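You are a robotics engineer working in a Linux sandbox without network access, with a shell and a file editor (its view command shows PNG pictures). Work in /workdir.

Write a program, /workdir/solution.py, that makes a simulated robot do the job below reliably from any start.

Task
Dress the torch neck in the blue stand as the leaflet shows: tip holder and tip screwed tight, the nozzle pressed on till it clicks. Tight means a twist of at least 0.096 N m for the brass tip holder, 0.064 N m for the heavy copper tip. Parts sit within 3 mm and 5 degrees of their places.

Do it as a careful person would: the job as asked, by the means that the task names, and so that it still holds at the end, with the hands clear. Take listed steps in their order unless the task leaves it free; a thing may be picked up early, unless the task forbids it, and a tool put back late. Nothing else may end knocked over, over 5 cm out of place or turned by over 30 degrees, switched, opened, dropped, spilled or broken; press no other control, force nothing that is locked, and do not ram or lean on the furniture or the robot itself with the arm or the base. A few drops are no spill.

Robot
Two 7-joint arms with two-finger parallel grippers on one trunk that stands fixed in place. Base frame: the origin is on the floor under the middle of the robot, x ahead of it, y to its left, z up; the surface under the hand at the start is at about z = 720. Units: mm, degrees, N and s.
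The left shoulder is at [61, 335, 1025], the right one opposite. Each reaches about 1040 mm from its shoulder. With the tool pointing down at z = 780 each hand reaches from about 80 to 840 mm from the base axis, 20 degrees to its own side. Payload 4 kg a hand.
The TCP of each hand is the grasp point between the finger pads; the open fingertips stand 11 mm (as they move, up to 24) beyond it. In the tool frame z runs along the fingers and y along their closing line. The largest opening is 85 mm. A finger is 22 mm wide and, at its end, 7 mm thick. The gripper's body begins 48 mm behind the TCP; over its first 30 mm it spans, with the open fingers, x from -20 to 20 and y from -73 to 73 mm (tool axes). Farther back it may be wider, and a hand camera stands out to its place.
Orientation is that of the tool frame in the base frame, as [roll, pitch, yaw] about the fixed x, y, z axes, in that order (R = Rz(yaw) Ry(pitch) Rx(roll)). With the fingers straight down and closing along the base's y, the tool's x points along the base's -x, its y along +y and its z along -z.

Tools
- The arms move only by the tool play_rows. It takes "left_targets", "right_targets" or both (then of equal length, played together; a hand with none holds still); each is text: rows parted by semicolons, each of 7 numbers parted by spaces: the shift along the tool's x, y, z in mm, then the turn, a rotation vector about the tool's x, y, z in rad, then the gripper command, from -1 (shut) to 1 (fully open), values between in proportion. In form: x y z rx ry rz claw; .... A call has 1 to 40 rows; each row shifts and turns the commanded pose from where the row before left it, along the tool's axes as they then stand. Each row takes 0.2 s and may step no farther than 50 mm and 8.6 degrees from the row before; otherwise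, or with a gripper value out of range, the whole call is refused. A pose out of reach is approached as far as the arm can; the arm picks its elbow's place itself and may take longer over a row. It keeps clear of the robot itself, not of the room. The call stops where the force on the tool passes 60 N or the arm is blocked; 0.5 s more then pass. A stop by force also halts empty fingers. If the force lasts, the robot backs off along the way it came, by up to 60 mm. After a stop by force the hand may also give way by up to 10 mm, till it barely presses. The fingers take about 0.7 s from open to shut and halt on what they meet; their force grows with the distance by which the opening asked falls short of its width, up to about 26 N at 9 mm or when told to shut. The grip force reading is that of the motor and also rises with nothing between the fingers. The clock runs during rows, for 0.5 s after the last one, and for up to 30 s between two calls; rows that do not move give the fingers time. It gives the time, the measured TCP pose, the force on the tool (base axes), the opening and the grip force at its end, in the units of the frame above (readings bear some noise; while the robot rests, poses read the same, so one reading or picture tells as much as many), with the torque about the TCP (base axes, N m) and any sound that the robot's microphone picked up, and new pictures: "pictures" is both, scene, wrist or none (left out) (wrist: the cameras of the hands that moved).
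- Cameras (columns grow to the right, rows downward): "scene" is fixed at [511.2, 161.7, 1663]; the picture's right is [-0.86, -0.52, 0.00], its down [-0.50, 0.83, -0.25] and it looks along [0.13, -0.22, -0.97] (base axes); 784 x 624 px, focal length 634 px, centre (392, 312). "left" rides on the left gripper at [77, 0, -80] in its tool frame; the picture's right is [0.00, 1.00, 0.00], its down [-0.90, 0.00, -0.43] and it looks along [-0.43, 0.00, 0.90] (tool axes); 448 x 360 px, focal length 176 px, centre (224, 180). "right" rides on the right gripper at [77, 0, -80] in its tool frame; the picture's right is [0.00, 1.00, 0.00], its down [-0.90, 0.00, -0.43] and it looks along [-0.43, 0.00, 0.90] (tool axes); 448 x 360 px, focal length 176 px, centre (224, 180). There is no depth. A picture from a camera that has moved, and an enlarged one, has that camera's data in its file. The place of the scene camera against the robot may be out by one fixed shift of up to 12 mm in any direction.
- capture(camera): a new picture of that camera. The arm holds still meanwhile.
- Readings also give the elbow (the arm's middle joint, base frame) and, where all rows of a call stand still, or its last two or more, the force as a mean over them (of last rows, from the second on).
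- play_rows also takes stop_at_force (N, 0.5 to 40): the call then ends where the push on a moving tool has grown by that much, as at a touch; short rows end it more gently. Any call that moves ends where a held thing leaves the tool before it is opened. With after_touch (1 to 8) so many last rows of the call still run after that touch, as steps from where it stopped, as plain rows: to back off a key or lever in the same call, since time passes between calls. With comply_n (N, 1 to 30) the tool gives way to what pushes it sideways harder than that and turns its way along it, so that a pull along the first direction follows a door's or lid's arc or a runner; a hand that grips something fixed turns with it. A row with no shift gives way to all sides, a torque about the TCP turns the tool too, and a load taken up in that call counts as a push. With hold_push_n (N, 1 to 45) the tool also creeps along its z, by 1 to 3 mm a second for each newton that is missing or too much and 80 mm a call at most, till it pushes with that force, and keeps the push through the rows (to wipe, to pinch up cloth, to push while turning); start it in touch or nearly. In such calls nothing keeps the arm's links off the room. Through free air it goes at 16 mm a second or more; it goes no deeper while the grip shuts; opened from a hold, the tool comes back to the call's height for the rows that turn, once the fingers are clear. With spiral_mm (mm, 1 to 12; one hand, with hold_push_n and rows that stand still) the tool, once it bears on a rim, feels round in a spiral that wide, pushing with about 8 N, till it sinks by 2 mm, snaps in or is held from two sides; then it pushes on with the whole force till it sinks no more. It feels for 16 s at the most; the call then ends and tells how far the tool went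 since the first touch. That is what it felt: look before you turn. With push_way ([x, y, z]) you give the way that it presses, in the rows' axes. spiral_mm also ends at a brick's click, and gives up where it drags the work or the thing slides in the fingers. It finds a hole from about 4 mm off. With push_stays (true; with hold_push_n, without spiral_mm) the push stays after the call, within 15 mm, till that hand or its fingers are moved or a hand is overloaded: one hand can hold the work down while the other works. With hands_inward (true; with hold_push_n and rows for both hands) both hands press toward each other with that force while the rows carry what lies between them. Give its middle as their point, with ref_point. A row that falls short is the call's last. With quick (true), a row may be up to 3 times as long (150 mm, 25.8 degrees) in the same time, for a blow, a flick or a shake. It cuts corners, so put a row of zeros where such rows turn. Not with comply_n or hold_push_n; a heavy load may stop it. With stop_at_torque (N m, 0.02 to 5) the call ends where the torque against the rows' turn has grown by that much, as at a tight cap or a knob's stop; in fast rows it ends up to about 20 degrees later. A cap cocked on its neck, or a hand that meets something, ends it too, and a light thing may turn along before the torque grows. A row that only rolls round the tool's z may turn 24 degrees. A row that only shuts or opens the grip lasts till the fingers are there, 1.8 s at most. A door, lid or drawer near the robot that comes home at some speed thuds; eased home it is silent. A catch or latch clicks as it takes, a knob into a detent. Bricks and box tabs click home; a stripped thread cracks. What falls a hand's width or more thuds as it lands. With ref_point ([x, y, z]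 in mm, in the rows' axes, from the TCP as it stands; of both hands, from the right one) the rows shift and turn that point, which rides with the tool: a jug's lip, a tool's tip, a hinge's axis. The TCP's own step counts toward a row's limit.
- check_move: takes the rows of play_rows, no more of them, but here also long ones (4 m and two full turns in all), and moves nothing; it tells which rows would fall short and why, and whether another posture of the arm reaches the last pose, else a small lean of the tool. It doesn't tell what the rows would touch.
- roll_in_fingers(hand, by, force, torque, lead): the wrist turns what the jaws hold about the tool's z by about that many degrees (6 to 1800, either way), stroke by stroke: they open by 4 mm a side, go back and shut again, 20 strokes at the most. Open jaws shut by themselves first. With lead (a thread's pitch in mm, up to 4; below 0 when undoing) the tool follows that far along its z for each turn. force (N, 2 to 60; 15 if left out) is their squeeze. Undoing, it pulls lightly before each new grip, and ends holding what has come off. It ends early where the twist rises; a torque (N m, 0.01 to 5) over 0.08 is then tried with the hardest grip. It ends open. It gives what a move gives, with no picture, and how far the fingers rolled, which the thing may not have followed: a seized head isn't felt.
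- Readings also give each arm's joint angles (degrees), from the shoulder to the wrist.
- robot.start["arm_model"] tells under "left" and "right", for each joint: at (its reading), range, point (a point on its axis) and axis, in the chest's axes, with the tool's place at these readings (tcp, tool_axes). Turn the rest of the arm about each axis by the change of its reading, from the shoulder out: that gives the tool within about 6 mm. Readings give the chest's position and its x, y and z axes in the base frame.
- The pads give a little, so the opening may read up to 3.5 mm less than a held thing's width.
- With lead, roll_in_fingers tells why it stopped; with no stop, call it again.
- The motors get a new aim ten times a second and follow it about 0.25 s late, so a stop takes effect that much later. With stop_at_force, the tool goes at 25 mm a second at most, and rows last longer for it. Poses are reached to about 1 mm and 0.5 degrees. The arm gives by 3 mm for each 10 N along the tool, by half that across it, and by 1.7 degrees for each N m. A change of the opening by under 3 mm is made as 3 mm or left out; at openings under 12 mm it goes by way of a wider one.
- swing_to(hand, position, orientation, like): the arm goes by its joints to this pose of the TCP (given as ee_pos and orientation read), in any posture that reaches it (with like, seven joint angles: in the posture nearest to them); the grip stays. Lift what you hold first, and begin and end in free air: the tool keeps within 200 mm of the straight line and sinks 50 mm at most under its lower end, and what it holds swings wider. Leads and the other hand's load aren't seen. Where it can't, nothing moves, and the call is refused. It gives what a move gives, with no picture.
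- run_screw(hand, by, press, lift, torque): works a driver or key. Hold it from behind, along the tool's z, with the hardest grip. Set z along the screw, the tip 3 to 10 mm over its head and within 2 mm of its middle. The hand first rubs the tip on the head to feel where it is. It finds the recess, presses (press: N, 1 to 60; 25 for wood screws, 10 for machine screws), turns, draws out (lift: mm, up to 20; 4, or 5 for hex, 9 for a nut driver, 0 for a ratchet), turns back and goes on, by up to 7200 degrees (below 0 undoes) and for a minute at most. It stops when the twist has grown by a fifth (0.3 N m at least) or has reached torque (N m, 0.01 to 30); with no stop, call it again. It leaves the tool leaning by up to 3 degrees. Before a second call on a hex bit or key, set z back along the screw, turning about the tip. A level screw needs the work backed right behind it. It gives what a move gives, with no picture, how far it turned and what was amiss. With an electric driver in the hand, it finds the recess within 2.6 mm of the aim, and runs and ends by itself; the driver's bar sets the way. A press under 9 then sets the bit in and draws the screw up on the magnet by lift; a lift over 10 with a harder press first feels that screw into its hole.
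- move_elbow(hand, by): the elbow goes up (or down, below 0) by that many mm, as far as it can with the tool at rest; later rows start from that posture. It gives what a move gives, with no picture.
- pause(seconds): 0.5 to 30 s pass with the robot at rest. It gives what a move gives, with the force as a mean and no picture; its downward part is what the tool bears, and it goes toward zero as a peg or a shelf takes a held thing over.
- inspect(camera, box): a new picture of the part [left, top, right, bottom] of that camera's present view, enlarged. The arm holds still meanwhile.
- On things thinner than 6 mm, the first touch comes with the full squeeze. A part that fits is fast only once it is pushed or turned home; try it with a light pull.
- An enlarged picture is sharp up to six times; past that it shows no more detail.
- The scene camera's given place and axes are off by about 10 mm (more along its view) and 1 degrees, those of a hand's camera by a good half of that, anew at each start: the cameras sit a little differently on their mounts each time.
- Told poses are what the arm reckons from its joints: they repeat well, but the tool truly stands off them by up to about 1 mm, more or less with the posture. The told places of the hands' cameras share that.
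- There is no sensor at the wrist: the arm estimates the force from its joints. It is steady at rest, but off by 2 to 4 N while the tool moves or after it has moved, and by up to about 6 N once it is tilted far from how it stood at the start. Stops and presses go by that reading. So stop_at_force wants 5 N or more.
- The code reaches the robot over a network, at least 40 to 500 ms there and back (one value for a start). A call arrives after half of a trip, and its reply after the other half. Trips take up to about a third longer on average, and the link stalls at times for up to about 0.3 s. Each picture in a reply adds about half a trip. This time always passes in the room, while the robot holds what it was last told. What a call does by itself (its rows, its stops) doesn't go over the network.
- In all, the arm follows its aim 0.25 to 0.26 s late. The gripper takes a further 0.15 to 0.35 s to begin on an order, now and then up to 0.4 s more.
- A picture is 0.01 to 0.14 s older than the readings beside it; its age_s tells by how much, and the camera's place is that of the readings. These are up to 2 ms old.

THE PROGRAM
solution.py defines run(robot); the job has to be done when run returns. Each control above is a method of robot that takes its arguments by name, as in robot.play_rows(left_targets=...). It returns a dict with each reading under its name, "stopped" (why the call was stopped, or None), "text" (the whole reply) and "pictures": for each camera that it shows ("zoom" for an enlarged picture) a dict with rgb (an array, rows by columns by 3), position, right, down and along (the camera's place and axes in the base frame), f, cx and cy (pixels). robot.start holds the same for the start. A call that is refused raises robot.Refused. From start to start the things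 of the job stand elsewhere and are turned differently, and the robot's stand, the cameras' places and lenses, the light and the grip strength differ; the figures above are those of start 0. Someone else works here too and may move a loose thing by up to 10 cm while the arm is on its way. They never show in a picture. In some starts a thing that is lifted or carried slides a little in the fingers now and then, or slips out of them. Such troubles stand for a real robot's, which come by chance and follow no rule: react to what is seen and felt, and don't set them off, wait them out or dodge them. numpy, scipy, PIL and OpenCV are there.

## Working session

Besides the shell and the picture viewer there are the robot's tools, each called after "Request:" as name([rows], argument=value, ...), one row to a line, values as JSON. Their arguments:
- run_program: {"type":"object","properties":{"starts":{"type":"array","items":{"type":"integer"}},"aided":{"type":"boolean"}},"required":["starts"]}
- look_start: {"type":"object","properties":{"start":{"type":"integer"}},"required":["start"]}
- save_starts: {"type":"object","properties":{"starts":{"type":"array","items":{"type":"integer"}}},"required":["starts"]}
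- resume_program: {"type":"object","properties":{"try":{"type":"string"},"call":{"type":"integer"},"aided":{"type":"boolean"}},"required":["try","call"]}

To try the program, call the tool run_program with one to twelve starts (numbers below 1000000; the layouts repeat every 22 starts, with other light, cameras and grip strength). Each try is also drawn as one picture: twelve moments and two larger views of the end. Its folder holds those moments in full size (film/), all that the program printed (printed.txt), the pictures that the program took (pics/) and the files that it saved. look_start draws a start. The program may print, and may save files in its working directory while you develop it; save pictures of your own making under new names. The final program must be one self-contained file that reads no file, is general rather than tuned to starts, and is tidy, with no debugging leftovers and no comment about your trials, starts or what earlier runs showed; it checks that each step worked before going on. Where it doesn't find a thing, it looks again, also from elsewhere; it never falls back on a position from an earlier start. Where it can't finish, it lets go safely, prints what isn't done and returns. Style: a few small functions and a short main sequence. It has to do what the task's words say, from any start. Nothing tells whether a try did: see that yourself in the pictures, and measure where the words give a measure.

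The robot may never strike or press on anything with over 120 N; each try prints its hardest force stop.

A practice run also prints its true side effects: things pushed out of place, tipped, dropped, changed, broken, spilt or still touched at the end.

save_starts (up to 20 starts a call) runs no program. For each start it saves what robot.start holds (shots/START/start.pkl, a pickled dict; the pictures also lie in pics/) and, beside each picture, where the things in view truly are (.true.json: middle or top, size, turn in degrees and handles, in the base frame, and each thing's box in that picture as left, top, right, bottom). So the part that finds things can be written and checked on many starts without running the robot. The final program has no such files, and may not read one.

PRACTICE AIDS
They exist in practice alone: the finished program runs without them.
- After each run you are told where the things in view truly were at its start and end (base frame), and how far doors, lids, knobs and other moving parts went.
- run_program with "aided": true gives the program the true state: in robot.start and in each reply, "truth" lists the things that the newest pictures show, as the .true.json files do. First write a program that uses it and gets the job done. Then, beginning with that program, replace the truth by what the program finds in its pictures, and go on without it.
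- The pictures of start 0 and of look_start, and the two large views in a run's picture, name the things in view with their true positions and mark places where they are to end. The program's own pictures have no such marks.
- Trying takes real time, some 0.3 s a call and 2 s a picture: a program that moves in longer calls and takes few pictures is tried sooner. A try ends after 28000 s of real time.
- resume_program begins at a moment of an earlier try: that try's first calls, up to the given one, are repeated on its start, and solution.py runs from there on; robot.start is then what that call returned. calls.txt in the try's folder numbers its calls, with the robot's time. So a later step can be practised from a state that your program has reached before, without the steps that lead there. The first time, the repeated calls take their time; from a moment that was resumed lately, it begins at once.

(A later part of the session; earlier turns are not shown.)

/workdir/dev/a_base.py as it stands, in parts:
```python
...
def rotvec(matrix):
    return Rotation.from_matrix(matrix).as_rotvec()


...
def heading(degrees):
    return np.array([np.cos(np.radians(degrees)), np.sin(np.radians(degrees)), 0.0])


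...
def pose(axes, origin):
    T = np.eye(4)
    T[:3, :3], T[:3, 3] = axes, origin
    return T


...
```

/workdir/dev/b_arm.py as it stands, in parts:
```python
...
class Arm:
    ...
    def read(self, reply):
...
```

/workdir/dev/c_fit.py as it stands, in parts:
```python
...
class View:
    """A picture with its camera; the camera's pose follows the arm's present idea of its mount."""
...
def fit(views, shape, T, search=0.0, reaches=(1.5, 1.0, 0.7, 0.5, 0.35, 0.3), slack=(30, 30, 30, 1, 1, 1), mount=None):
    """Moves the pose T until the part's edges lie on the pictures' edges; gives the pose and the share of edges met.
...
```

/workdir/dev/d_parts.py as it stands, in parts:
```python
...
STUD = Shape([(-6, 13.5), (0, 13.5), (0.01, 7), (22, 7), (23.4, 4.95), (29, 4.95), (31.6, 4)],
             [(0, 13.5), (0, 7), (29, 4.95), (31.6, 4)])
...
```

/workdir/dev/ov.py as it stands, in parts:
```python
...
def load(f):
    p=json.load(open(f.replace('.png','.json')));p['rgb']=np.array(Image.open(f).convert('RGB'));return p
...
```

View /tmp/a.png

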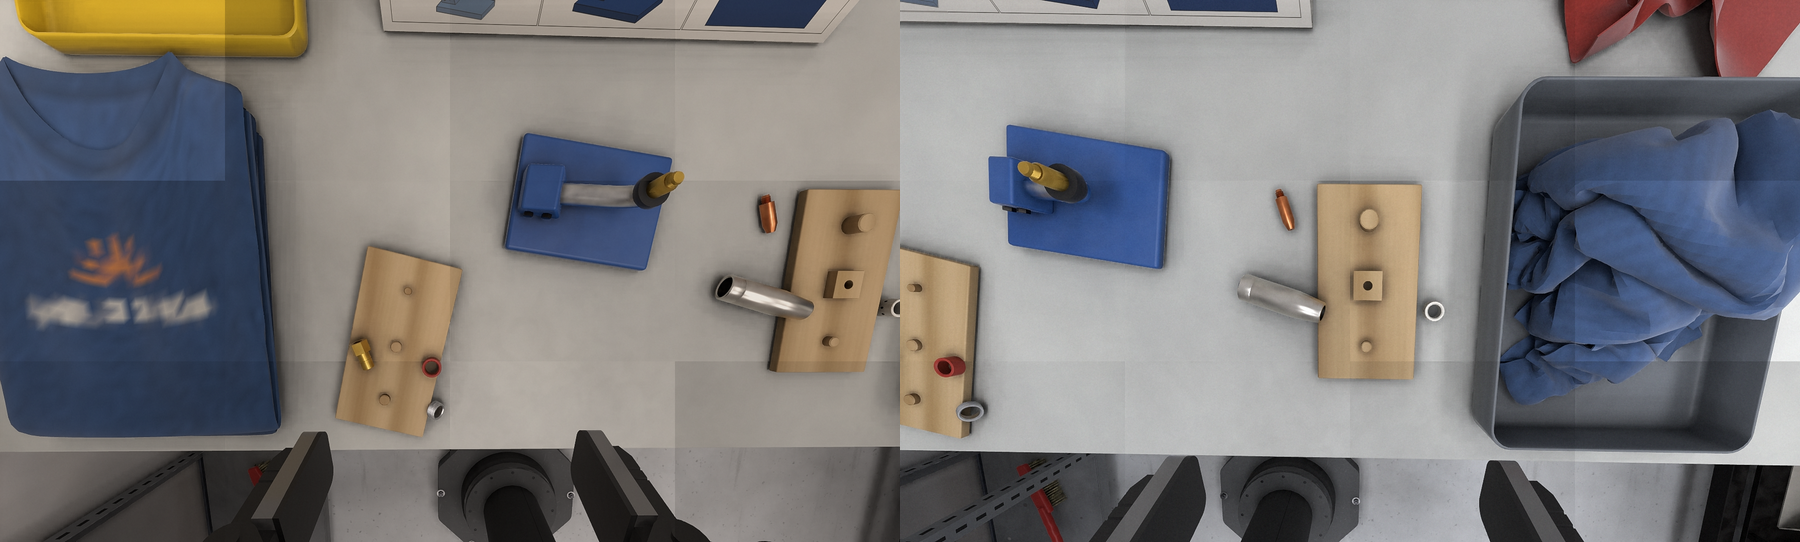

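View /tmp/m.png

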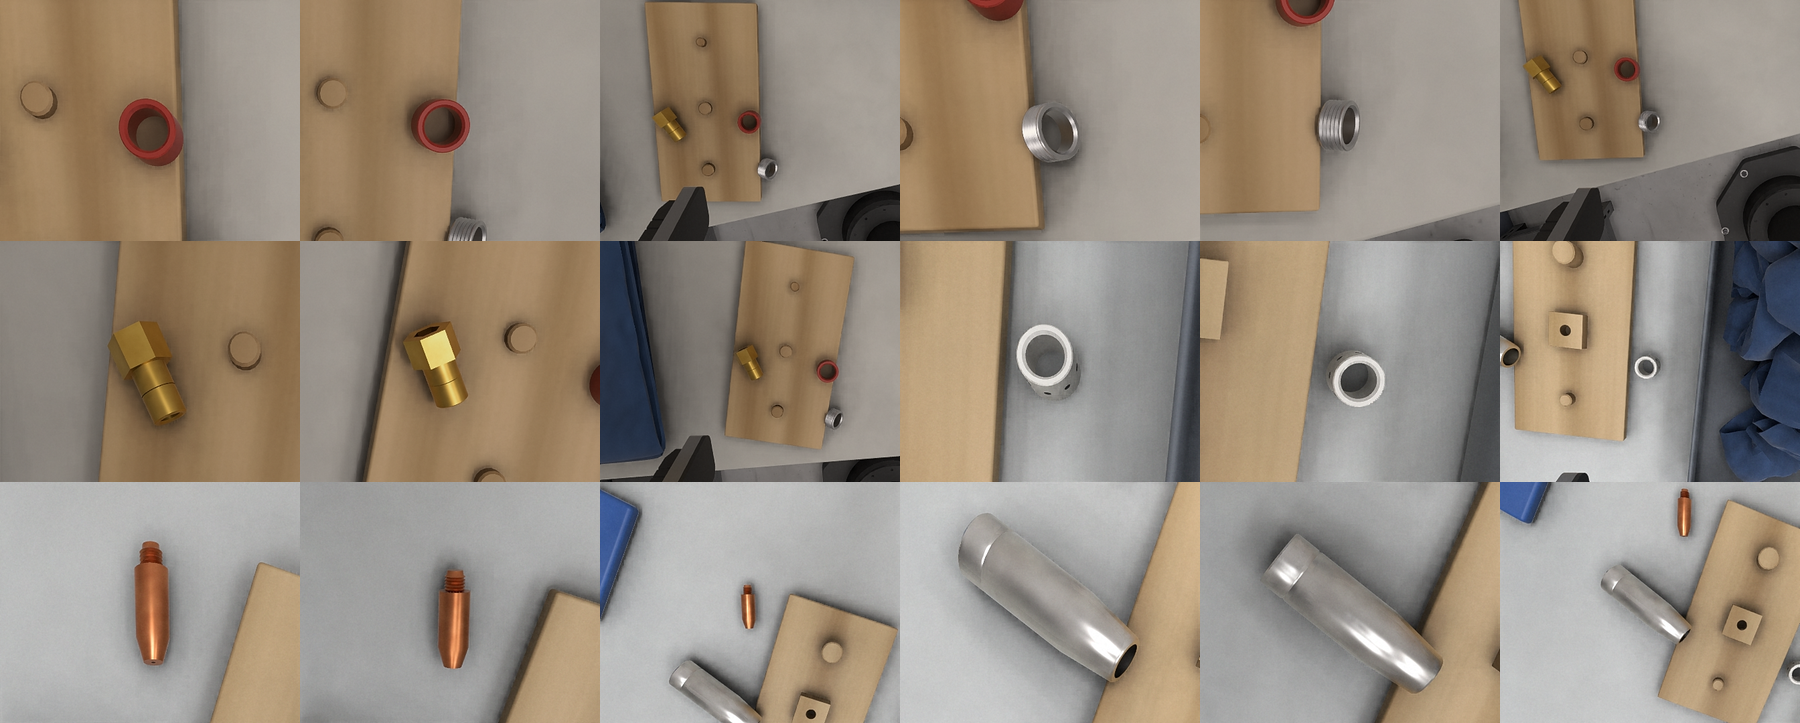

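Request:
run_program(starts=[0,2,3,4,5,6,7,9,10,11], aided=true)

```text
start 0: the program ran to its end; ended at 355 s after 258 calls; force stops 0; side effects: none; picture: runs/022_start0/film.png
truly, at the start (base frame, mm): blue torch neck stand middle [615.0, -71.0, 774.0], turned 36.0 degrees; red neck insulator middle [572.0, 68.0, 726.0], turned -129.0 degrees; steel nozzle spring middle [660.0, 49.0, 725.0], turned -152.0 degrees; white gas diffuser middle [590.0, -386.0, 728.0], turned 157.0 degrees; brass tip holder middle [650.0, 135.0, 740.0], turned -5.0 degrees; heavy copper tip middle [519.0, -343.0, 726.0], turned -24.0 degrees; conical nozzle middle [667.0, -236.0, 745.0], turned -145.0 degrees; small spares board middle [665.0, -284.0, 734.0], turned -83.0 degrees; small parts board middle [680.0, 155.0, 729.0], turned -86.0 degrees
truly, at the end (base frame, mm): blue torch neck stand middle [615.0, -71.0, 774.0], turned 36.0 degrees; red neck insulator middle [572.0, 68.0, 726.0], turned -129.0 degrees; steel nozzle spring middle [660.0, 49.0, 725.0], turned -152.0 degrees; white gas diffuser middle [590.0, -386.0, 728.0], turned 157.0 degrees; brass tip holder middle [650.0, 135.0, 740.0], turned -5.0 degrees; heavy copper tip middle [519.0, -343.0, 726.0], turned -24.0 degrees; conical nozzle middle [667.0, -236.0, 745.0], turned -145.0 degrees; folded blue t-shirt middle [677.0, 417.0, 749.0], turned -89.0 degrees; folded blue t-shirt middle [682.0, 422.0, 729.0], turned -91.0 degrees; blue work t-shirt middle [682.0, -542.0, 768.0], its own corners (two of the hem, then the upper outer ends) [[674.0, -448.0, 728.0], [701.0, -553.0, 726.0], [553.0, -462.0, 736.0], [742.0, -473.0, 725.0]], the middle of its top edge [650.0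, -653.0, 729.0], 12% lying open; small spares board middle [665.0, -284.0, 734.0], turned -83.0 degrees; grey laundry tray middle [660.0, -550.0, 750.0], turned 180.0 degrees; small parts board middle [680.0, 155.0, 729.0], turned -86.0 degrees
park left p [480.3 399.9 999.7] aimerr [ 0.3 -0.1 -0.3] q [-10.  19.  -0.  93.   0.  69.   9.] F [0.  0.  0.6] w 85.1 None
park right p [ 479.9 -400.4  999.6] aimerr [-0.1 -0.4 -0.4] q [-13.  19.  -5.  93.   2.  69.   8.] F [2.4 0.3 2. ] w 85.1 None

start 2: the program ran to its end; ended at 369 s after 259 calls; force stops 0; side effects: none; picture: runs/022_start2/film.png
truly, at the start (base frame, mm): blue torch neck stand middle [720.0, 80.0, 774.0], turned -117.0 degrees; red neck insulator middle [724.0, 287.0, 738.0], turned 58.0 degrees; steel nozzle spring middle [599.0, 316.0, 737.0], turned -28.0 degrees; white gas diffuser middle [827.0, -74.0, 728.0], turned -9.0 degrees; brass tip holder middle [580.0, 261.0, 740.0], turned -154.0 degrees; heavy copper tip middle [581.0, -110.0, 726.0], turned 32.0 degrees; conical nozzle middle [611.0, -37.0, 733.0], turned 71.0 degrees; small parts board middle [661.0, 263.0, 729.0], turned -105.0 degrees; folded blue t-shirt middle [727.0, 617.0, 749.0], turned -89.0 degrees; folded blue t-shirt middle [732.0, 622.0, 729.0], turned -91.0 degrees; small spares board middle [705.0, -115.0, 734.0], turned -90.0 degrees
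truly, at the end (base frame, mm): blue torch neck stand middle [720.0, 80.0, 774.0], turned -117.0 degrees; red neck insulator middle [724.0, 287.0, 738.0], turned 58.0 degrees; steel nozzle spring middle [599.0, 316.0, 737.0], turned -28.0 degrees; white gas diffuser middle [827.0, -74.0, 728.0], turned -9.0 degrees; brass tip holder middle [580.0, 261.0, 740.0], turned -154.0 degrees; heavy copper tip middle [581.0, -110.0, 726.0], turned 32.0 degrees; conical nozzle middle [611.0, -37.0, 733.0], turned 71.0 degrees; blue work t-shirt middle [732.0, -342.0, 768.0], its own corners (two of the hem, then the upper outer ends) [[724.0, -248.0, 728.0], [751.0, -353.0, 726.0], [603.0, -262.0, 736.0], [792.0, -273.0, 725.0]], the middle of its top edge [700.0, -453.0, 729.0], 12% lying open; small parts board middle [661.0, 263.0, 729.0], turned -105.0 degrees; grey laundry tray middle [710.0, -350.0, 750.0], turned 180.0 degrees; folded blue t-shirt middle [727.0, 617.0, 749.0], turned -89.0 degrees; folded blue t-shirt middle [732.0, 622.0, 729.0], turned -91.0 degrees
park left p [479.9 399.1 999.7] aimerr [-0.1 -0.9 -0.3] q [-10.  18.  -1.  93.   0.  68.   9.] F [ 0.  -1.5 -1.4] w 85.2 None
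park right p [ 479.5 -400.9 1000. ] aimerr [-0.5 -0.9  0. ] q [-11.  19.  -2.  93.   1.  69.   9.] F [-0.8 -0.9  1.5] w 85.2 None

start 3: the program ran to its end; ended at 348 s after 262 calls; force stops 0; side effects: none; picture: runs/022_start3/film.png
truly, at the start (base frame, mm): blue torch neck stand middle [603.0, 42.0, 774.0], turned -5.0 degrees; red neck insulator middle [521.0, 324.0, 726.0], turned -92.0 degrees; steel nozzle spring middle [736.0, 202.0, 725.0], turned 92.0 degrees; white gas diffuser middle [588.0, -72.0, 728.0], turned 38.0 degrees; brass tip holder middle [627.0, 283.0, 740.0], turned -19.0 degrees; heavy copper tip middle [788.0, -227.0, 726.0], turned -34.0 degrees; conical nozzle middle [648.0, -167.0, 745.0], turned -104.0 degrees; small parts board middle [712.0, 295.0, 729.0], turned -94.0 degrees; small spares board middle [675.0, -196.0, 734.0], turned -89.0 degrees
truly, at the end (base frame, mm): blue torch neck stand middle [603.0, 42.0, 774.0], turned -5.0 degrees; red neck insulator middle [521.0, 324.0, 726.0], turned -92.0 degrees; steel nozzle spring middle [736.0, 202.0, 725.0], turned 92.0 degrees; white gas diffuser middle [588.0, -72.0, 728.0], turned 38.0 degrees; brass tip holder middle [627.0, 283.0, 740.0], turned -19.0 degrees; heavy copper tip middle [788.0, -227.0, 726.0], turned -34.0 degrees; conical nozzle middle [648.0, -167.0, 745.0], turned -104.0 degrees; blue work t-shirt middle [682.0, -392.0, 768.0], its own corners (two of the hem, then the upper outer ends) [[674.0, -298.0, 728.0], [701.0, -403.0, 726.0], [553.0, -312.0, 736.0], [742.0, -323.0, 725.0]], the middle of its top edge [650.0, -503.0, 729.0], 12% lying open; grey laundry tray middle [660.0, -400.0, 750.0], turned 180.0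 degrees; folded blue t-shirt middle [677.0, 567.0, 749.0], turned -89.0 degrees; folded blue t-shirt middle [682.0, 572.0, 729.0], turned -91.0 degrees; small parts board middle [712.0, 295.0, 729.0], turned -94.0 degrees; small spares board middle [675.0, -196.0, 734.0], turned -89.0 degrees
park left p [ 480.   400.  1000.2] aimerr [0.  0.  0.2] q [-13.  19.  -4.  93.   1.  69.   8.] F [-0.4 -0.5  0.4] w 85.0 None
park right p [ 480.  -400.4  999.6] aimerr [ 0.  -0.4 -0.4] q [-11.  18.  -1.  93.   0.  69.  10.] F [-1.3  0.  -1.7] w 85.0 None

start 4: the program ran to its end; ended at 365 s after 254 calls; force stops 0; side effects: none; picture: runs/022_start4/film.png
truly, at the start (base frame, mm): blue torch neck stand middle [657.0, 13.0, 774.0], turned -129.0 degrees; red neck insulator middle [739.0, 318.0, 726.0], turned -58.0 degrees; steel nozzle spring middle [767.0, 142.0, 725.0], turned 60.0 degrees; white gas diffuser middle [585.0, -264.0, 729.0], turned 7.0 degrees; brass tip holder middle [783.0, 222.0, 728.0], turned -125.0 degrees; heavy copper tip middle [581.0, -166.0, 738.0], turned -80.0 degrees; conical nozzle middle [700.0, -289.0, 733.0], turned 142.0 degrees; small spares board middle [643.0, -182.0, 734.0], turned -81.0 degrees; small parts board middle [655.0, 235.0, 729.0], turned -90.0 degrees; blue work t-shirt middle [682.0, -442.0, 768.0], its own corners (two of the hem, then the upper outer ends) [[674.0, -348.0, 728.0], [701.0, -453.0, 726.0], [553.0, -362.0, 736.0], [742.0, -373.0, 725.0]], the middle of its top edge [650.0, -553.0, 729.0], 12% lying open; grey laundry tray middle [660.0, -450.0, 750.0], turned 180.0 degrees; folded blue t-shirt middle [677.0, 517.0, 749.0], turned -89.0 degrees; folded blue t-shirt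 middle [682.0, 522.0, 729.0], turned -91.0 degrees
truly, at the end (base frame, mm): blue torch neck stand middle [657.0, 13.0, 774.0], turned -129.0 degrees; red neck insulator middle [739.0, 318.0, 726.0], turned -58.0 degrees; steel nozzle spring middle [767.0, 142.0, 725.0], turned 60.0 degrees; white gas diffuser middle [585.0, -264.0, 729.0], turned 7.0 degrees; brass tip holder middle [783.0, 222.0, 728.0], turned -125.0 degrees; heavy copper tip middle [581.0, -166.0, 738.0], turned -80.0 degrees; conical nozzle middle [700.0, -289.0, 733.0], turned 142.0 degrees; blue work t-shirt middle [682.0, -442.0, 768.0], its own corners (two of the hem, then the upper outer ends) [[674.0, -348.0, 728.0], [701.0, -453.0, 726.0], [553.0, -362.0, 736.0], [742.0, -373.0, 725.0]], the middle of its top edge [650.0, -553.0, 729.0], 12% lying open; grey laundry tray middle [660.0, -450.0, 750.0], turned 180.0 degrees; folded blue t-shirt middle [677.0, 517.0, 749.0], turned -89.0 degrees; folded blue t-shirt middle [682.0, 522.0, 729.0], turned -91.0 degrees; small parts board middle [655.0, 235.0, 729.0], turned -90.0 degrees; small spares board middle [643.0, -182.0, 734.0], turned -81.0 degrees
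park left p [480.2 400.4 999.5] aimerr [ 0.2  0.4 -0.5] q [-12.  19.  -3.  93.   1.  68.   8.] F [-0.5  0.5  1. ] w 85.3 None
park right p [ 479.5 -400.2 1000.4] aimerr [-0.5 -0.2  0.4] q [-12.  18.  -2.  93.   1.  69.   9.] F [1.  0.4 0.4] w 85.3 None

start 5: the program ran to its end; ended at 353 s after 260 calls; force stops 0; side effects: none; picture: runs/022_start5/film.png
truly, at the start (base frame, mm): blue torch neck stand middle [719.0, 120.0, 774.0], turned 50.0 degrees; red neck insulator middle [864.0, 449.0, 726.0], turned 35.0 degrees; steel nozzle spring middle [608.0, 247.0, 725.0], turned -86.0 degrees; white gas diffuser middle [814.0, -198.0, 728.0], turned 102.0 degrees; brass tip holder middle [567.0, 362.0, 728.0], turned -121.0 degrees; heavy copper tip middle [657.0, -25.0, 726.0], turned 167.0 degrees; conical nozzle middle [698.0, -182.0, 745.0], turned 76.0 degrees; small parts board middle [728.0, 367.0, 729.0], turned -95.0 degrees
truly, at the end (base frame, mm): blue torch neck stand middle [719.0, 120.0, 774.0], turned 50.0 degrees; red neck insulator middle [864.0, 449.0, 726.0], turned 35.0 degrees; steel nozzle spring middle [608.0, 247.0, 725.0], turned -86.0 degrees; white gas diffuser middle [814.0, -198.0, 728.0], turned 102.0 degrees; brass tip holder middle [567.0, 362.0, 728.0], turned -121.0 degrees; heavy copper tip middle [657.0, -25.0, 726.0], turned 167.0 degrees; conical nozzle middle [698.0, -182.0, 745.0], turned 76.0 degrees; blue work t-shirt middle [732.0, -342.0, 768.0], its own corners (two of the hem, then the upper outer ends) [[724.0, -248.0, 728.0], [751.0, -353.0, 726.0], [603.0, -262.0, 736.0], [792.0, -273.0, 725.0]], the middle of its top edge [700.0, -453.0, 729.0], 12% lying open; grey laundry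 tray middle [710.0, -350.0, 750.0], turned 180.0 degrees; small parts board middle [728.0, 367.0, 729.0], turned -95.0 degrees; folded blue t-shirt middle [727.0, 617.0, 749.0], turned -89.0 degrees; folded blue t-shirt middle [732.0, 622.0, 729.0], turned -91.0 degrees; small spares board middle [686.0, -139.0, 734.0], turned -96.0 degrees
park left p [ 479.8  400.1 1000. ] aimerr [-0.2  0.1  0. ] q [-12.  18.  -4.  93.   1.  69.   9.] F [-1.9  1.2 -1. ] w 85.1 None
park right p [ 479.3 -400.5  999.8] aimerr [-0.7 -0.5 -0.2] q [-12.  18.  -2.  93.   1.  69.   8.] F [1.  0.8 1.4] w 85.1 None

start 6: the program ran to its end; ended at 325 s after 258 calls; force stops 0; side effects: none; picture: runs/022_start6/film.png
truly, at the start (base frame, mm): blue torch neck stand middle [664.0, 77.0, 774.0], turned -145.0 degrees; red neck insulator middle [713.0, 254.0, 726.0], turned -55.0 degrees; steel nozzle spring middle [626.0, 241.0, 725.0], turned -177.0 degrees; white gas diffuser middle [682.0, -38.0, 740.0], turned 15.0 degrees; brass tip holder middle [512.0, 299.0, 728.0], turned 99.0 degrees; heavy copper tip middle [796.0, -68.0, 726.0], turned -88.0 degrees; conical nozzle middle [689.0, -174.0, 734.0], turned -87.0 degrees; small spares board middle [622.0, -83.0, 734.0], turned -89.0 degrees; small parts board middle [699.0, 341.0, 729.0], turned -102.0 degrees; blue work t-shirt middle [682.0, -342.0, 768.0], its own corners (two of the hem, then the upper outer ends) [[674.0, -248.0, 728.0], [701.0, -353.0, 726.0], [553.0, -262.0, 736.0], [742.0, -273.0, 725.0]], the middle of its top edge [650.0, -453.0, 729.0], 12% lying open; grey laundry tray middle [660.0, -350.0, 750.0], turned 180.0 degrees; folded blue t-shirt middle [677.0, 617.0, 749.0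], turned -89.0 degrees; folded blue t-shirt middle [682.0, 622.0, 729.0], turned -91.0 degrees
truly, at the end (base frame, mm): blue torch neck stand middle [664.0, 77.0, 774.0], turned -145.0 degrees; red neck insulator middle [713.0, 254.0, 726.0], turned -55.0 degrees; steel nozzle spring middle [626.0, 241.0, 725.0], turned -177.0 degrees; white gas diffuser middle [682.0, -38.0, 740.0], turned 15.0 degrees; brass tip holder middle [512.0, 299.0, 728.0], turned 99.0 degrees; heavy copper tip middle [796.0, -68.0, 726.0], turned -88.0 degrees; conical nozzle middle [689.0, -174.0, 734.0], turned -87.0 degrees; blue work t-shirt middle [682.0, -342.0, 768.0], its own corners (two of the hem, then the upper outer ends) [[674.0, -248.0, 728.0], [701.0, -353.0, 726.0], [553.0, -262.0, 736.0], [742.0, -273.0, 725.0]], the middle of its top edge [650.0, -453.0, 729.0], 12% lying open; grey laundry tray middle [660.0, -350.0, 750.0], turned 180.0 degrees; small parts board middle [699.0, 341.0, 729.0], turned -102.0 degrees; folded blue t-shirt middle [677.0, 617.0, 749.0], turned -89.0 degrees; folded blue t-shirt middle [682.0, 622.0, 729.0], turned -91.0 degrees; small spares board middle [622.0, -83.0, 734.0], turned -89.0 degrees
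park left p [ 480.7  400.1 1000.1] aimerr [0.7 0.1 0.1] q [-11.  19.  -1.  93.   0.  69.   9.] F [ 0.6  0.  -0.2] w 85.0 None
park right p [ 479.4 -400.2  999.8] aimerr [-0.6 -0.2 -0.2] q [-11.  19.  -2.  93.   1.  69.   9.] F [-2.1  0.   0.5] w 85.0 None

start 7: the program ran to its end; ended at 347 s after 261 calls; force stops 0; side effects: none; picture: runs/022_start7/film.png
truly, at the start (base frame, mm): blue torch neck stand middle [696.0, -72.0, 774.0], turned 81.0 degrees; red neck insulator middle [678.0, 104.0, 726.0], turned -113.0 degrees; steel nozzle spring middle [640.0, 262.0, 725.0], turned 1.0 degrees; white gas diffuser middle [732.0, -190.0, 728.0], turned 34.0 degrees; brass tip holder middle [725.0, 159.0, 728.0], turned -178.0 degrees; heavy copper tip middle [719.0, -339.0, 738.0], turned 88.0 degrees; conical nozzle middle [519.0, -231.0, 733.0], turned 160.0 degrees; small spares board middle [701.0, -296.0, 734.0], turned -89.0 degrees; small parts board middle [615.0, 188.0, 729.0], turned -90.0 degrees; blue work t-shirt middle [682.0, -492.0, 768.0], its own corners (two of the hem, then the upper outer ends) [[674.0, -398.0, 728.0], [701.0, -503.0, 726.0], [553.0, -412.0, 736.0], [742.0, -423.0, 725.0]], the middle of its top edge [650.0, -603.0, 729.0], 12% lying open; grey laundry tray middle [660.0, -500.0, 750.0], turned 180.0 degrees; folded blue t-shirt middle [677.0, 467.0, 749.0], turned -89.0 degrees
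truly, at the end (base frame, mm): blue torch neck stand middle [696.0, -72.0, 774.0], turned 81.0 degrees; red neck insulator middle [678.0, 104.0, 726.0], turned -113.0 degrees; steel nozzle spring middle [640.0, 262.0, 725.0], turned 1.0 degrees; white gas diffuser middle [732.0, -190.0, 728.0], turned 34.0 degrees; brass tip holder middle [725.0, 159.0, 728.0], turned -178.0 degrees; heavy copper tip middle [719.0, -339.0, 738.0], turned 88.0 degrees; conical nozzle middle [519.0, -231.0, 733.0], turned 160.0 degrees; blue work t-shirt middle [682.0, -492.0, 768.0], its own corners (two of the hem, then the upper outer ends) [[674.0, -398.0, 728.0], [701.0, -503.0, 726.0], [553.0, -412.0, 736.0], [742.0, -423.0, 725.0]], the middle of its top edge [650.0, -603.0, 729.0], 12% lying open; folded blue t-shirt middle [677.0, 467.0, 749.0], turned -89.0 degrees; grey laundry tray middle [660.0, -500.0, 750.0], turned 180.0 degrees; folded blue t-shirt middle [682.0, 472.0, 729.0], turned -91.0 degrees; small spares board middle [701.0, -296.0, 734.0], turned -89.0 degrees; small parts board middle [615.0, 188.0, 729.0], turned -90.0 degrees
park left p [ 479.9  399.9 1000.3] aimerr [-0.1 -0.1  0.3] q [-10.  18.  -1.  93.   0.  69.   9.] F [-1.  -0.1 -0.4] w 85.3 None
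park right p [ 480.  -400.   999.8] aimerr [ 0.   0.  -0.2] q [-12.  19.  -4.  93.   1.  69.   8.] F [0.5 1.3 0. ] w 85.3 None

start 9: the program ran to its end; ended at 346 s after 259 calls; force stops 0; side effects: none; picture: runs/022_start9/film.png
truly, at the start (base frame, mm): blue torch neck stand middle [639.0, -32.0, 774.0], turned 66.0 degrees; red neck insulator middle [547.0, 232.0, 726.0], turned -72.0 degrees; steel nozzle spring middle [634.0, 150.0, 725.0], turned 18.0 degrees; white gas diffuser middle [800.0, -122.0, 728.0], turned -103.0 degrees; brass tip holder middle [711.0, 290.0, 734.0], turned 97.0 degrees; heavy copper tip middle [606.0, -230.0, 738.0], turned 60.0 degrees; conical nozzle middle [699.0, -266.0, 745.0], turned 48.0 degrees; small parts board middle [699.0, 231.0, 729.0], turned -89.0 degrees; small spares board middle [699.0, -218.0, 734.0], turned -102.0 degrees; blue work t-shirt middle [682.0, -442.0, 768.0], its own corners (two of the hem, then the upper outer ends) [[674.0, -348.0, 728.0], [701.0, -453.0, 726.0], [553.0, -362.0, 736.0], [742.0, -373.0, 725.0]], the middle of its top edge [650.0, -553.0, 729.0], 12% lying open; folded blue t-shirt middle [677.0, 517.0, 749.0], turned -89.0 degrees; folded blue t-shirt middle [682.0, 522.0, 729.0], turned -91.0 degrees; grey laundry tray middle [660.0, -450.0, 750.0], turned 180.0 degrees
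truly, at the end (base frame, mm): blue torch neck stand middle [639.0, -32.0, 774.0], turned 66.0 degrees; red neck insulator middle [547.0, 232.0, 726.0], turned -72.0 degrees; steel nozzle spring middle [634.0, 150.0, 725.0], turned 18.0 degrees; white gas diffuser middle [800.0, -122.0, 728.0], turned -103.0 degrees; brass tip holder middle [711.0, 290.0, 734.0], turned 97.0 degrees; heavy copper tip middle [606.0, -230.0, 738.0], turned 60.0 degrees; conical nozzle middle [699.0, -266.0, 745.0], turned 48.0 degrees; blue work t-shirt middle [682.0, -442.0, 768.0], its own corners (two of the hem, then the upper outer ends) [[674.0, -348.0, 728.0], [701.0, -453.0, 726.0], [553.0, -362.0, 736.0], [742.0, -373.0, 725.0]], the middle of its top edge [650.0, -553.0, 729.0], 12% lying open; grey laundry tray middle [660.0, -450.0, 750.0], turned 180.0 degrees; folded blue t-shirt middle [677.0, 517.0, 749.0], turned -89.0 degrees; folded blue t-shirt middle [682.0, 522.0, 729.0], turned -91.0 degrees; small parts board middle [699.0, 231.0, 729.0], turned -89.0 degrees; small spares board middle [699.0, -218.0, 734.0], turned -102.0 degrees
park left p [ 479.6  400.1 1000.2] aimerr [-0.4  0.1  0.2] q [-11.  18.  -2.  93.   1.  68.   9.] F [ 0.4 -0.7  2.6] w 85.2 None
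park right p [ 479.5 -400.1  999.8] aimerr [-0.5 -0.1 -0.2] q [-12.  18.  -3.  93.   1.  69.   9.] F [0.8 0.3 1. ] w 85.2 None

start 10: the program ran to its end; ended at 392 s after 255 calls; force stops 0; side effects: none; picture: runs/022_start10/film.png
truly, at the start (base frame, mm): blue torch neck stand middle [675.0, -134.0, 774.0], turned 174.0 degrees; red neck insulator middle [702.0, 88.0, 738.0], turned 161.0 degrees; steel nozzle spring middle [735.0, 61.0, 731.0], turned -140.0 degrees; white gas diffuser middle [787.0, -293.0, 728.0], turned 177.0 degrees; brass tip holder middle [563.0, 227.0, 728.0], turned 102.0 degrees; heavy copper tip middle [784.0, -233.0, 726.0], turned 20.0 degrees; conical nozzle middle [538.0, -397.0, 733.0], turned 55.0 degrees; small spares board middle [617.0, -282.0, 734.0], turned -90.0 degrees; blue work t-shirt middle [683.0, -542.0, 768.0], its own corners (two of the hem, then the upper outer ends) [[674.0, -448.0, 728.0], [702.0, -552.0, 726.0], [554.0, -461.0, 736.0], [742.0, -473.0, 725.0]], the middle of its top edge [650.0, -652.0, 729.0], 12% lying open; grey laundry tray middle [660.0, -550.0, 750.0], turned -180.0 degrees; small parts board middle [704.0, 136.0, 729.0], turned -112.0 degrees
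truly, at the end (base frame, mm): blue torch neck stand middle [675.0, -134.0, 774.0], turned 174.0 degrees; red neck insulator middle [702.0, 88.0, 738.0], turned 161.0 degrees; steel nozzle spring middle [735.0, 61.0, 731.0], turned -140.0 degrees; white gas diffuser middle [787.0, -293.0, 728.0], turned 177.0 degrees; brass tip holder middle [563.0, 227.0, 728.0], turned 102.0 degrees; heavy copper tip middle [784.0, -233.0, 726.0], turned 20.0 degrees; conical nozzle middle [538.0, -397.0, 733.0], turned 55.0 degrees; folded blue t-shirt middle [676.0, 418.0, 749.0], turned -89.0 degrees; small spares board middle [617.0, -282.0, 734.0], turned -90.0 degrees; folded blue t-shirt middle [682.0, 422.0, 729.0], turned -91.0 degrees; blue work t-shirt middle [683.0, -542.0, 768.0], its own corners (two of the hem, then the upper outer ends) [[674.0, -448.0, 728.0], [702.0, -552.0, 726.0], [554.0, -461.0, 736.0], [742.0, -473.0, 725.0]], the middle of its top edge [650.0, -652.0, 729.0], 12% lying open; grey laundry tray middle [660.0, -550.0, 750.0], turned -180.0 degrees; small parts board middle [704.0, 136.0, 729.0], turned -112.0 degrees
park left p [ 480.2  400.4 1000.3] aimerr [0.2 0.4 0.3] q [-11.  18.  -2.  93.   1.  69.   9.] F [ 0.9  0.7 -0.7] w 85.1 None
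park right p [ 479.6 -399.8 1000.2] aimerr [-0.4  0.2  0.2] q [-11.  18.  -2.  93.   1.  68.   9.] F [ 0.5  0.1 -0.1] w 85.1 None

start 11: the program ran to its end; ended at 301 s after 253 calls; force stops 0; side effects: none; picture: runs/022_start11/film.png
truly, at the start (base frame, mm): blue torch neck stand middle [727.0, -126.0, 774.0], turned -29.0 degrees; red neck insulator middle [620.0, 195.0, 726.0], turned -102.0 degrees; steel nozzle spring middle [645.0, 157.0, 725.0], turned -6.0 degrees; white gas diffuser middle [767.0, -293.0, 740.0], turned 10.0 degrees; brass tip holder middle [771.0, 106.0, 728.0], turned -161.0 degrees; heavy copper tip middle [535.0, -230.0, 726.0], turned 170.0 degrees; conical nozzle middle [716.0, -415.0, 733.0], turned -93.0 degrees; small parts board middle [649.0, 55.0, 729.0], turned -95.0 degrees; folded blue t-shirt middle [676.0, 418.0, 749.0], turned -89.0 degrees; folded blue t-shirt middle [682.0, 422.0, 729.0], turned -91.0 degrees; blue work t-shirt middle [683.0, -542.0, 768.0], its own corners (two of the hem, then the upper outer ends) [[674.0, -448.0, 728.0], [702.0, -552.0, 726.0], [554.0, -461.0, 736.0], [742.0, -473.0, 725.0]], the middle of its top edge [650.0, -652.0, 729.0], 12% lying open; grey laundry tray middle [660.0, -550.0, 750.0], turned 180.0 degrees
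truly, at the end (base frame, mm): blue torch neck stand middle [727.0, -126.0, 774.0], turned -29.0 degrees; red neck insulator middle [620.0, 195.0, 726.0], turned -102.0 degrees; steel nozzle spring middle [645.0, 157.0, 725.0], turned -6.0 degrees; white gas diffuser middle [767.0, -293.0, 740.0], turned 10.0 degrees; brass tip holder middle [771.0, 106.0, 728.0], turned -161.0 degrees; heavy copper tip middle [535.0, -230.0, 726.0], turned 170.0 degrees; conical nozzle middle [716.0, -415.0, 733.0], turned -93.0 degrees; folded blue t-shirt middle [676.0, 418.0, 749.0], turned -89.0 degrees; folded blue t-shirt middle [682.0, 422.0, 729.0], turned -91.0 degrees; blue work t-shirt middle [683.0, -542.0, 768.0], its own corners (two of the hem, then the upper outer ends) [[674.0, -448.0, 728.0], [702.0, -552.0, 726.0], [554.0, -461.0, 736.0], [742.0, -473.0, 725.0]], the middle of its top edge [650.0, -652.0, 729.0], 12% lying open; small spares board middle [691.0, -323.0, 734.0], turned -73.0 degrees; grey laundry tray middle [660.0, -550.0, 750.0], turned 180.0 degrees
park left p [479.6 400.  999.9] aimerr [-0.4  0.  -0.1] q [-11.  18.  -2.  93.   1.  68.   9.] F [-1.9 -0.8 -0.2] w 85.1 None
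park right p [ 480.2 -399.7  999.9] aimerr [ 0.2  0.3 -0.1] q [-12.  18.  -4.  93.   2.  68.   8.] F [-0.2 -1.1  0.4] w 85.1 None
0 0 180 (0, 0, 85) the left arm can't reach [ 724. -120.  889.]
```

```bash
cd /workdir; cat > dev/off.py <<'E'
import os
exec(''.join(open(f'/workdir/dev/{n}.py').read() for n in os.environ.get('MODS','a_base b_arm c_fit d_parts').split()+['ov']))
np.set_printoptions(precision=2,suppress=True,linewidth=180)
def getlog(s):
    log=pickle.load(open(glob.glob(f'/workdir/runs/02[12]_start{s}/log.pkl')[0],'rb'))
    arms={'left':FA(),'right':FA()}
    f=f'/workdir/dev/mounts{s}.pkl'
    if os.path.exists(f):
        for n,m in pickle.load(open(f,'rb')).items(): arms[n].mount,arms[n].stud=m
    return log,arms,(lambda p:View(p,arms[p['hand']]))
E
cat > /tmp/cal.py <<'E'
exec(open('/workdir/dev/off.py').read())
for s in range(12):
    log,arms,V=getlog(s);out={}
    t=log['truth']['blue torch neck stand'];stud=np.array([*t['centre'][:2],797])+heading(t['yaw'])*30
    for n,a in arms.items():
        a.mount=np.eye(4);t0=time.time()
        views=[V(p) for p in log[n]]
        T,q=fit(views,STUD,pose(np.eye(3),stud+[4,-4,0]),search=14,slack=(30,30,30,.002,.002,1),mount=a)
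        T,q=fit(views,STUD,T,search=2,slack=(30,30,30,.002,.002,1),mount=a)
        qs=[fit([v],STUD,T,reaches=(.5,),slack=[1e-3]*3+[1e-5]*3)[1] for v in views]
        print(s,n,T[:3,3]-stud,a.mount[:3,3],np.degrees(rotvec(a.mount[:3,:3])),round(q,2),round(min(qs),2),round(time.time()-t0,1))
        out[n]=(a.mount,T[:3,3])
    pickle.dump(out,open(f'/workdir/dev/mounts{s}.pkl','wb'))
E
python3 /tmp/cal.py
```

```text
0 left [0.04 0.05 0.42] [2.01 0.59 2.56] [-0.68  0.18 -0.02] 0.85 0.66 1.3
0 right [ 1.   -1.08 -0.2 ] [-0.   -4.04 -2.96] [-0.28 -0.13  0.03] 0.74 0.31 1.2
1 left [ 0.33 -0.53  1.12] [-3.46 -2.85 -4.86] [-0.19 -0.6  -0.04] 0.92 0.75 1.3
1 right [ 0.09  0.44 -0.14] [ 4.97 -1.22  9.46] [ 0.27  0.1  -0.17] 0.9 0.83 1.4
2 left [-0.09 -1.28  1.61] [ 3.12 -1.62 -8.16] [ 0.67  0.67 -0.04] 0.68 0.24 1.1
2 right [-0.07 -0.95  0.44] [-2.89  2.25 -6.56] [-0.37  0.25 -0.11] 0.88 0.7 1.2
3 left [0.58 0.23 0.4 ] [-6.88 -4.15 -1.53] [-0.11  0.31  0.24] 0.86 0.51 1.1
3 right [-0.62  0.11  0.29] [ 0.54 -1.91  6.73] [-0.03 -0.28 -0.02] 0.87 0.67 1.2
4 left [ 0.91 -0.73  0.36] [-1.76 -7.95  5.14] [ 0.37 -0.08 -0.48] 0.82 0.75 1.2
4 right [ 0.77 -0.58  0.28] [-1.79  2.94 -2.91] [ 0.27 -0.71  0.38] 0.86 0.74 1.1
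5 left [-0.24 -0.57  0.47] [0.76 1.27 8.14] [ 0.74  0.13 -0.04] 0.9 0.83 1.1
5 right [-0.29 -0.12 -0.23] [3.33 4.97 8.58] [ 0.45 -0.25  0.16] 0.91 0.66 1.2
6 left [-0.54  1.62  1.44] [  3.89   0.95 -10.38] [ 0.05  0.14 -0.07] 0.73 0.22 1.1
6 right [-0.14  0.27 -0.74] [-4.13 -2.56 -3.81] [ 0.11  0.51 -0.22] 0.85 0.51 1.2
7 left [-0.22 -0.64  0.56] [ 9.28  2.92 -5.05] [-0.35  0.5   0.03] 0.85 0.71 1.2
7 right [ 0.36 -0.05 -0.22] [ 6.67 -1.52 -9.95] [ 0.33 -0.17 -0.04] 0.9 0.78 1.2
8 left [ 0.32  0.39 -0.15] [-2.8  -0.99 -8.42] [-0.01  0.85  0.13] 0.9 0.76 1.2
8 right [-0.17  0.3   0.29] [ 3.17 -5.42  8.58] [ 0.06 -0.66 -0.68] 0.9 0.69 1.1
9 left [ 0.36 -0.57  0.61] [ 5.06  0.14 -6.45] [ 0.74  0.49 -0.63] 0.52 0.86 1.1
9 right [ 0.54 -0.45  0.44] [0.7  1.35 9.32] [-0.08  0.12 -0.15] 0.84 0.61 1.2
10 left [1.65 0.46 0.26] [ 3.45 -3.53 -8.42] [-0.25  0.3   0.66] 0.35 0.81 1.2
10 right [ 0.41 -0.4  -0.2 ] [ 5.43 -1.66 10.57] [-0.49  0.14 -0.3 ] 0.91 0.84 1.2
11 left [0.7  0.52 0.33] [-1.9  -2.8  -4.75] [-0.26 -0.2  -0.19] 0.8 0.64 1.0
11 right [ 0.47 -0.11 -0.11] [-1.71 -0.85 -7.51] [ 0.13 -0.18  0.06] 0.82 0.66 1.1
```

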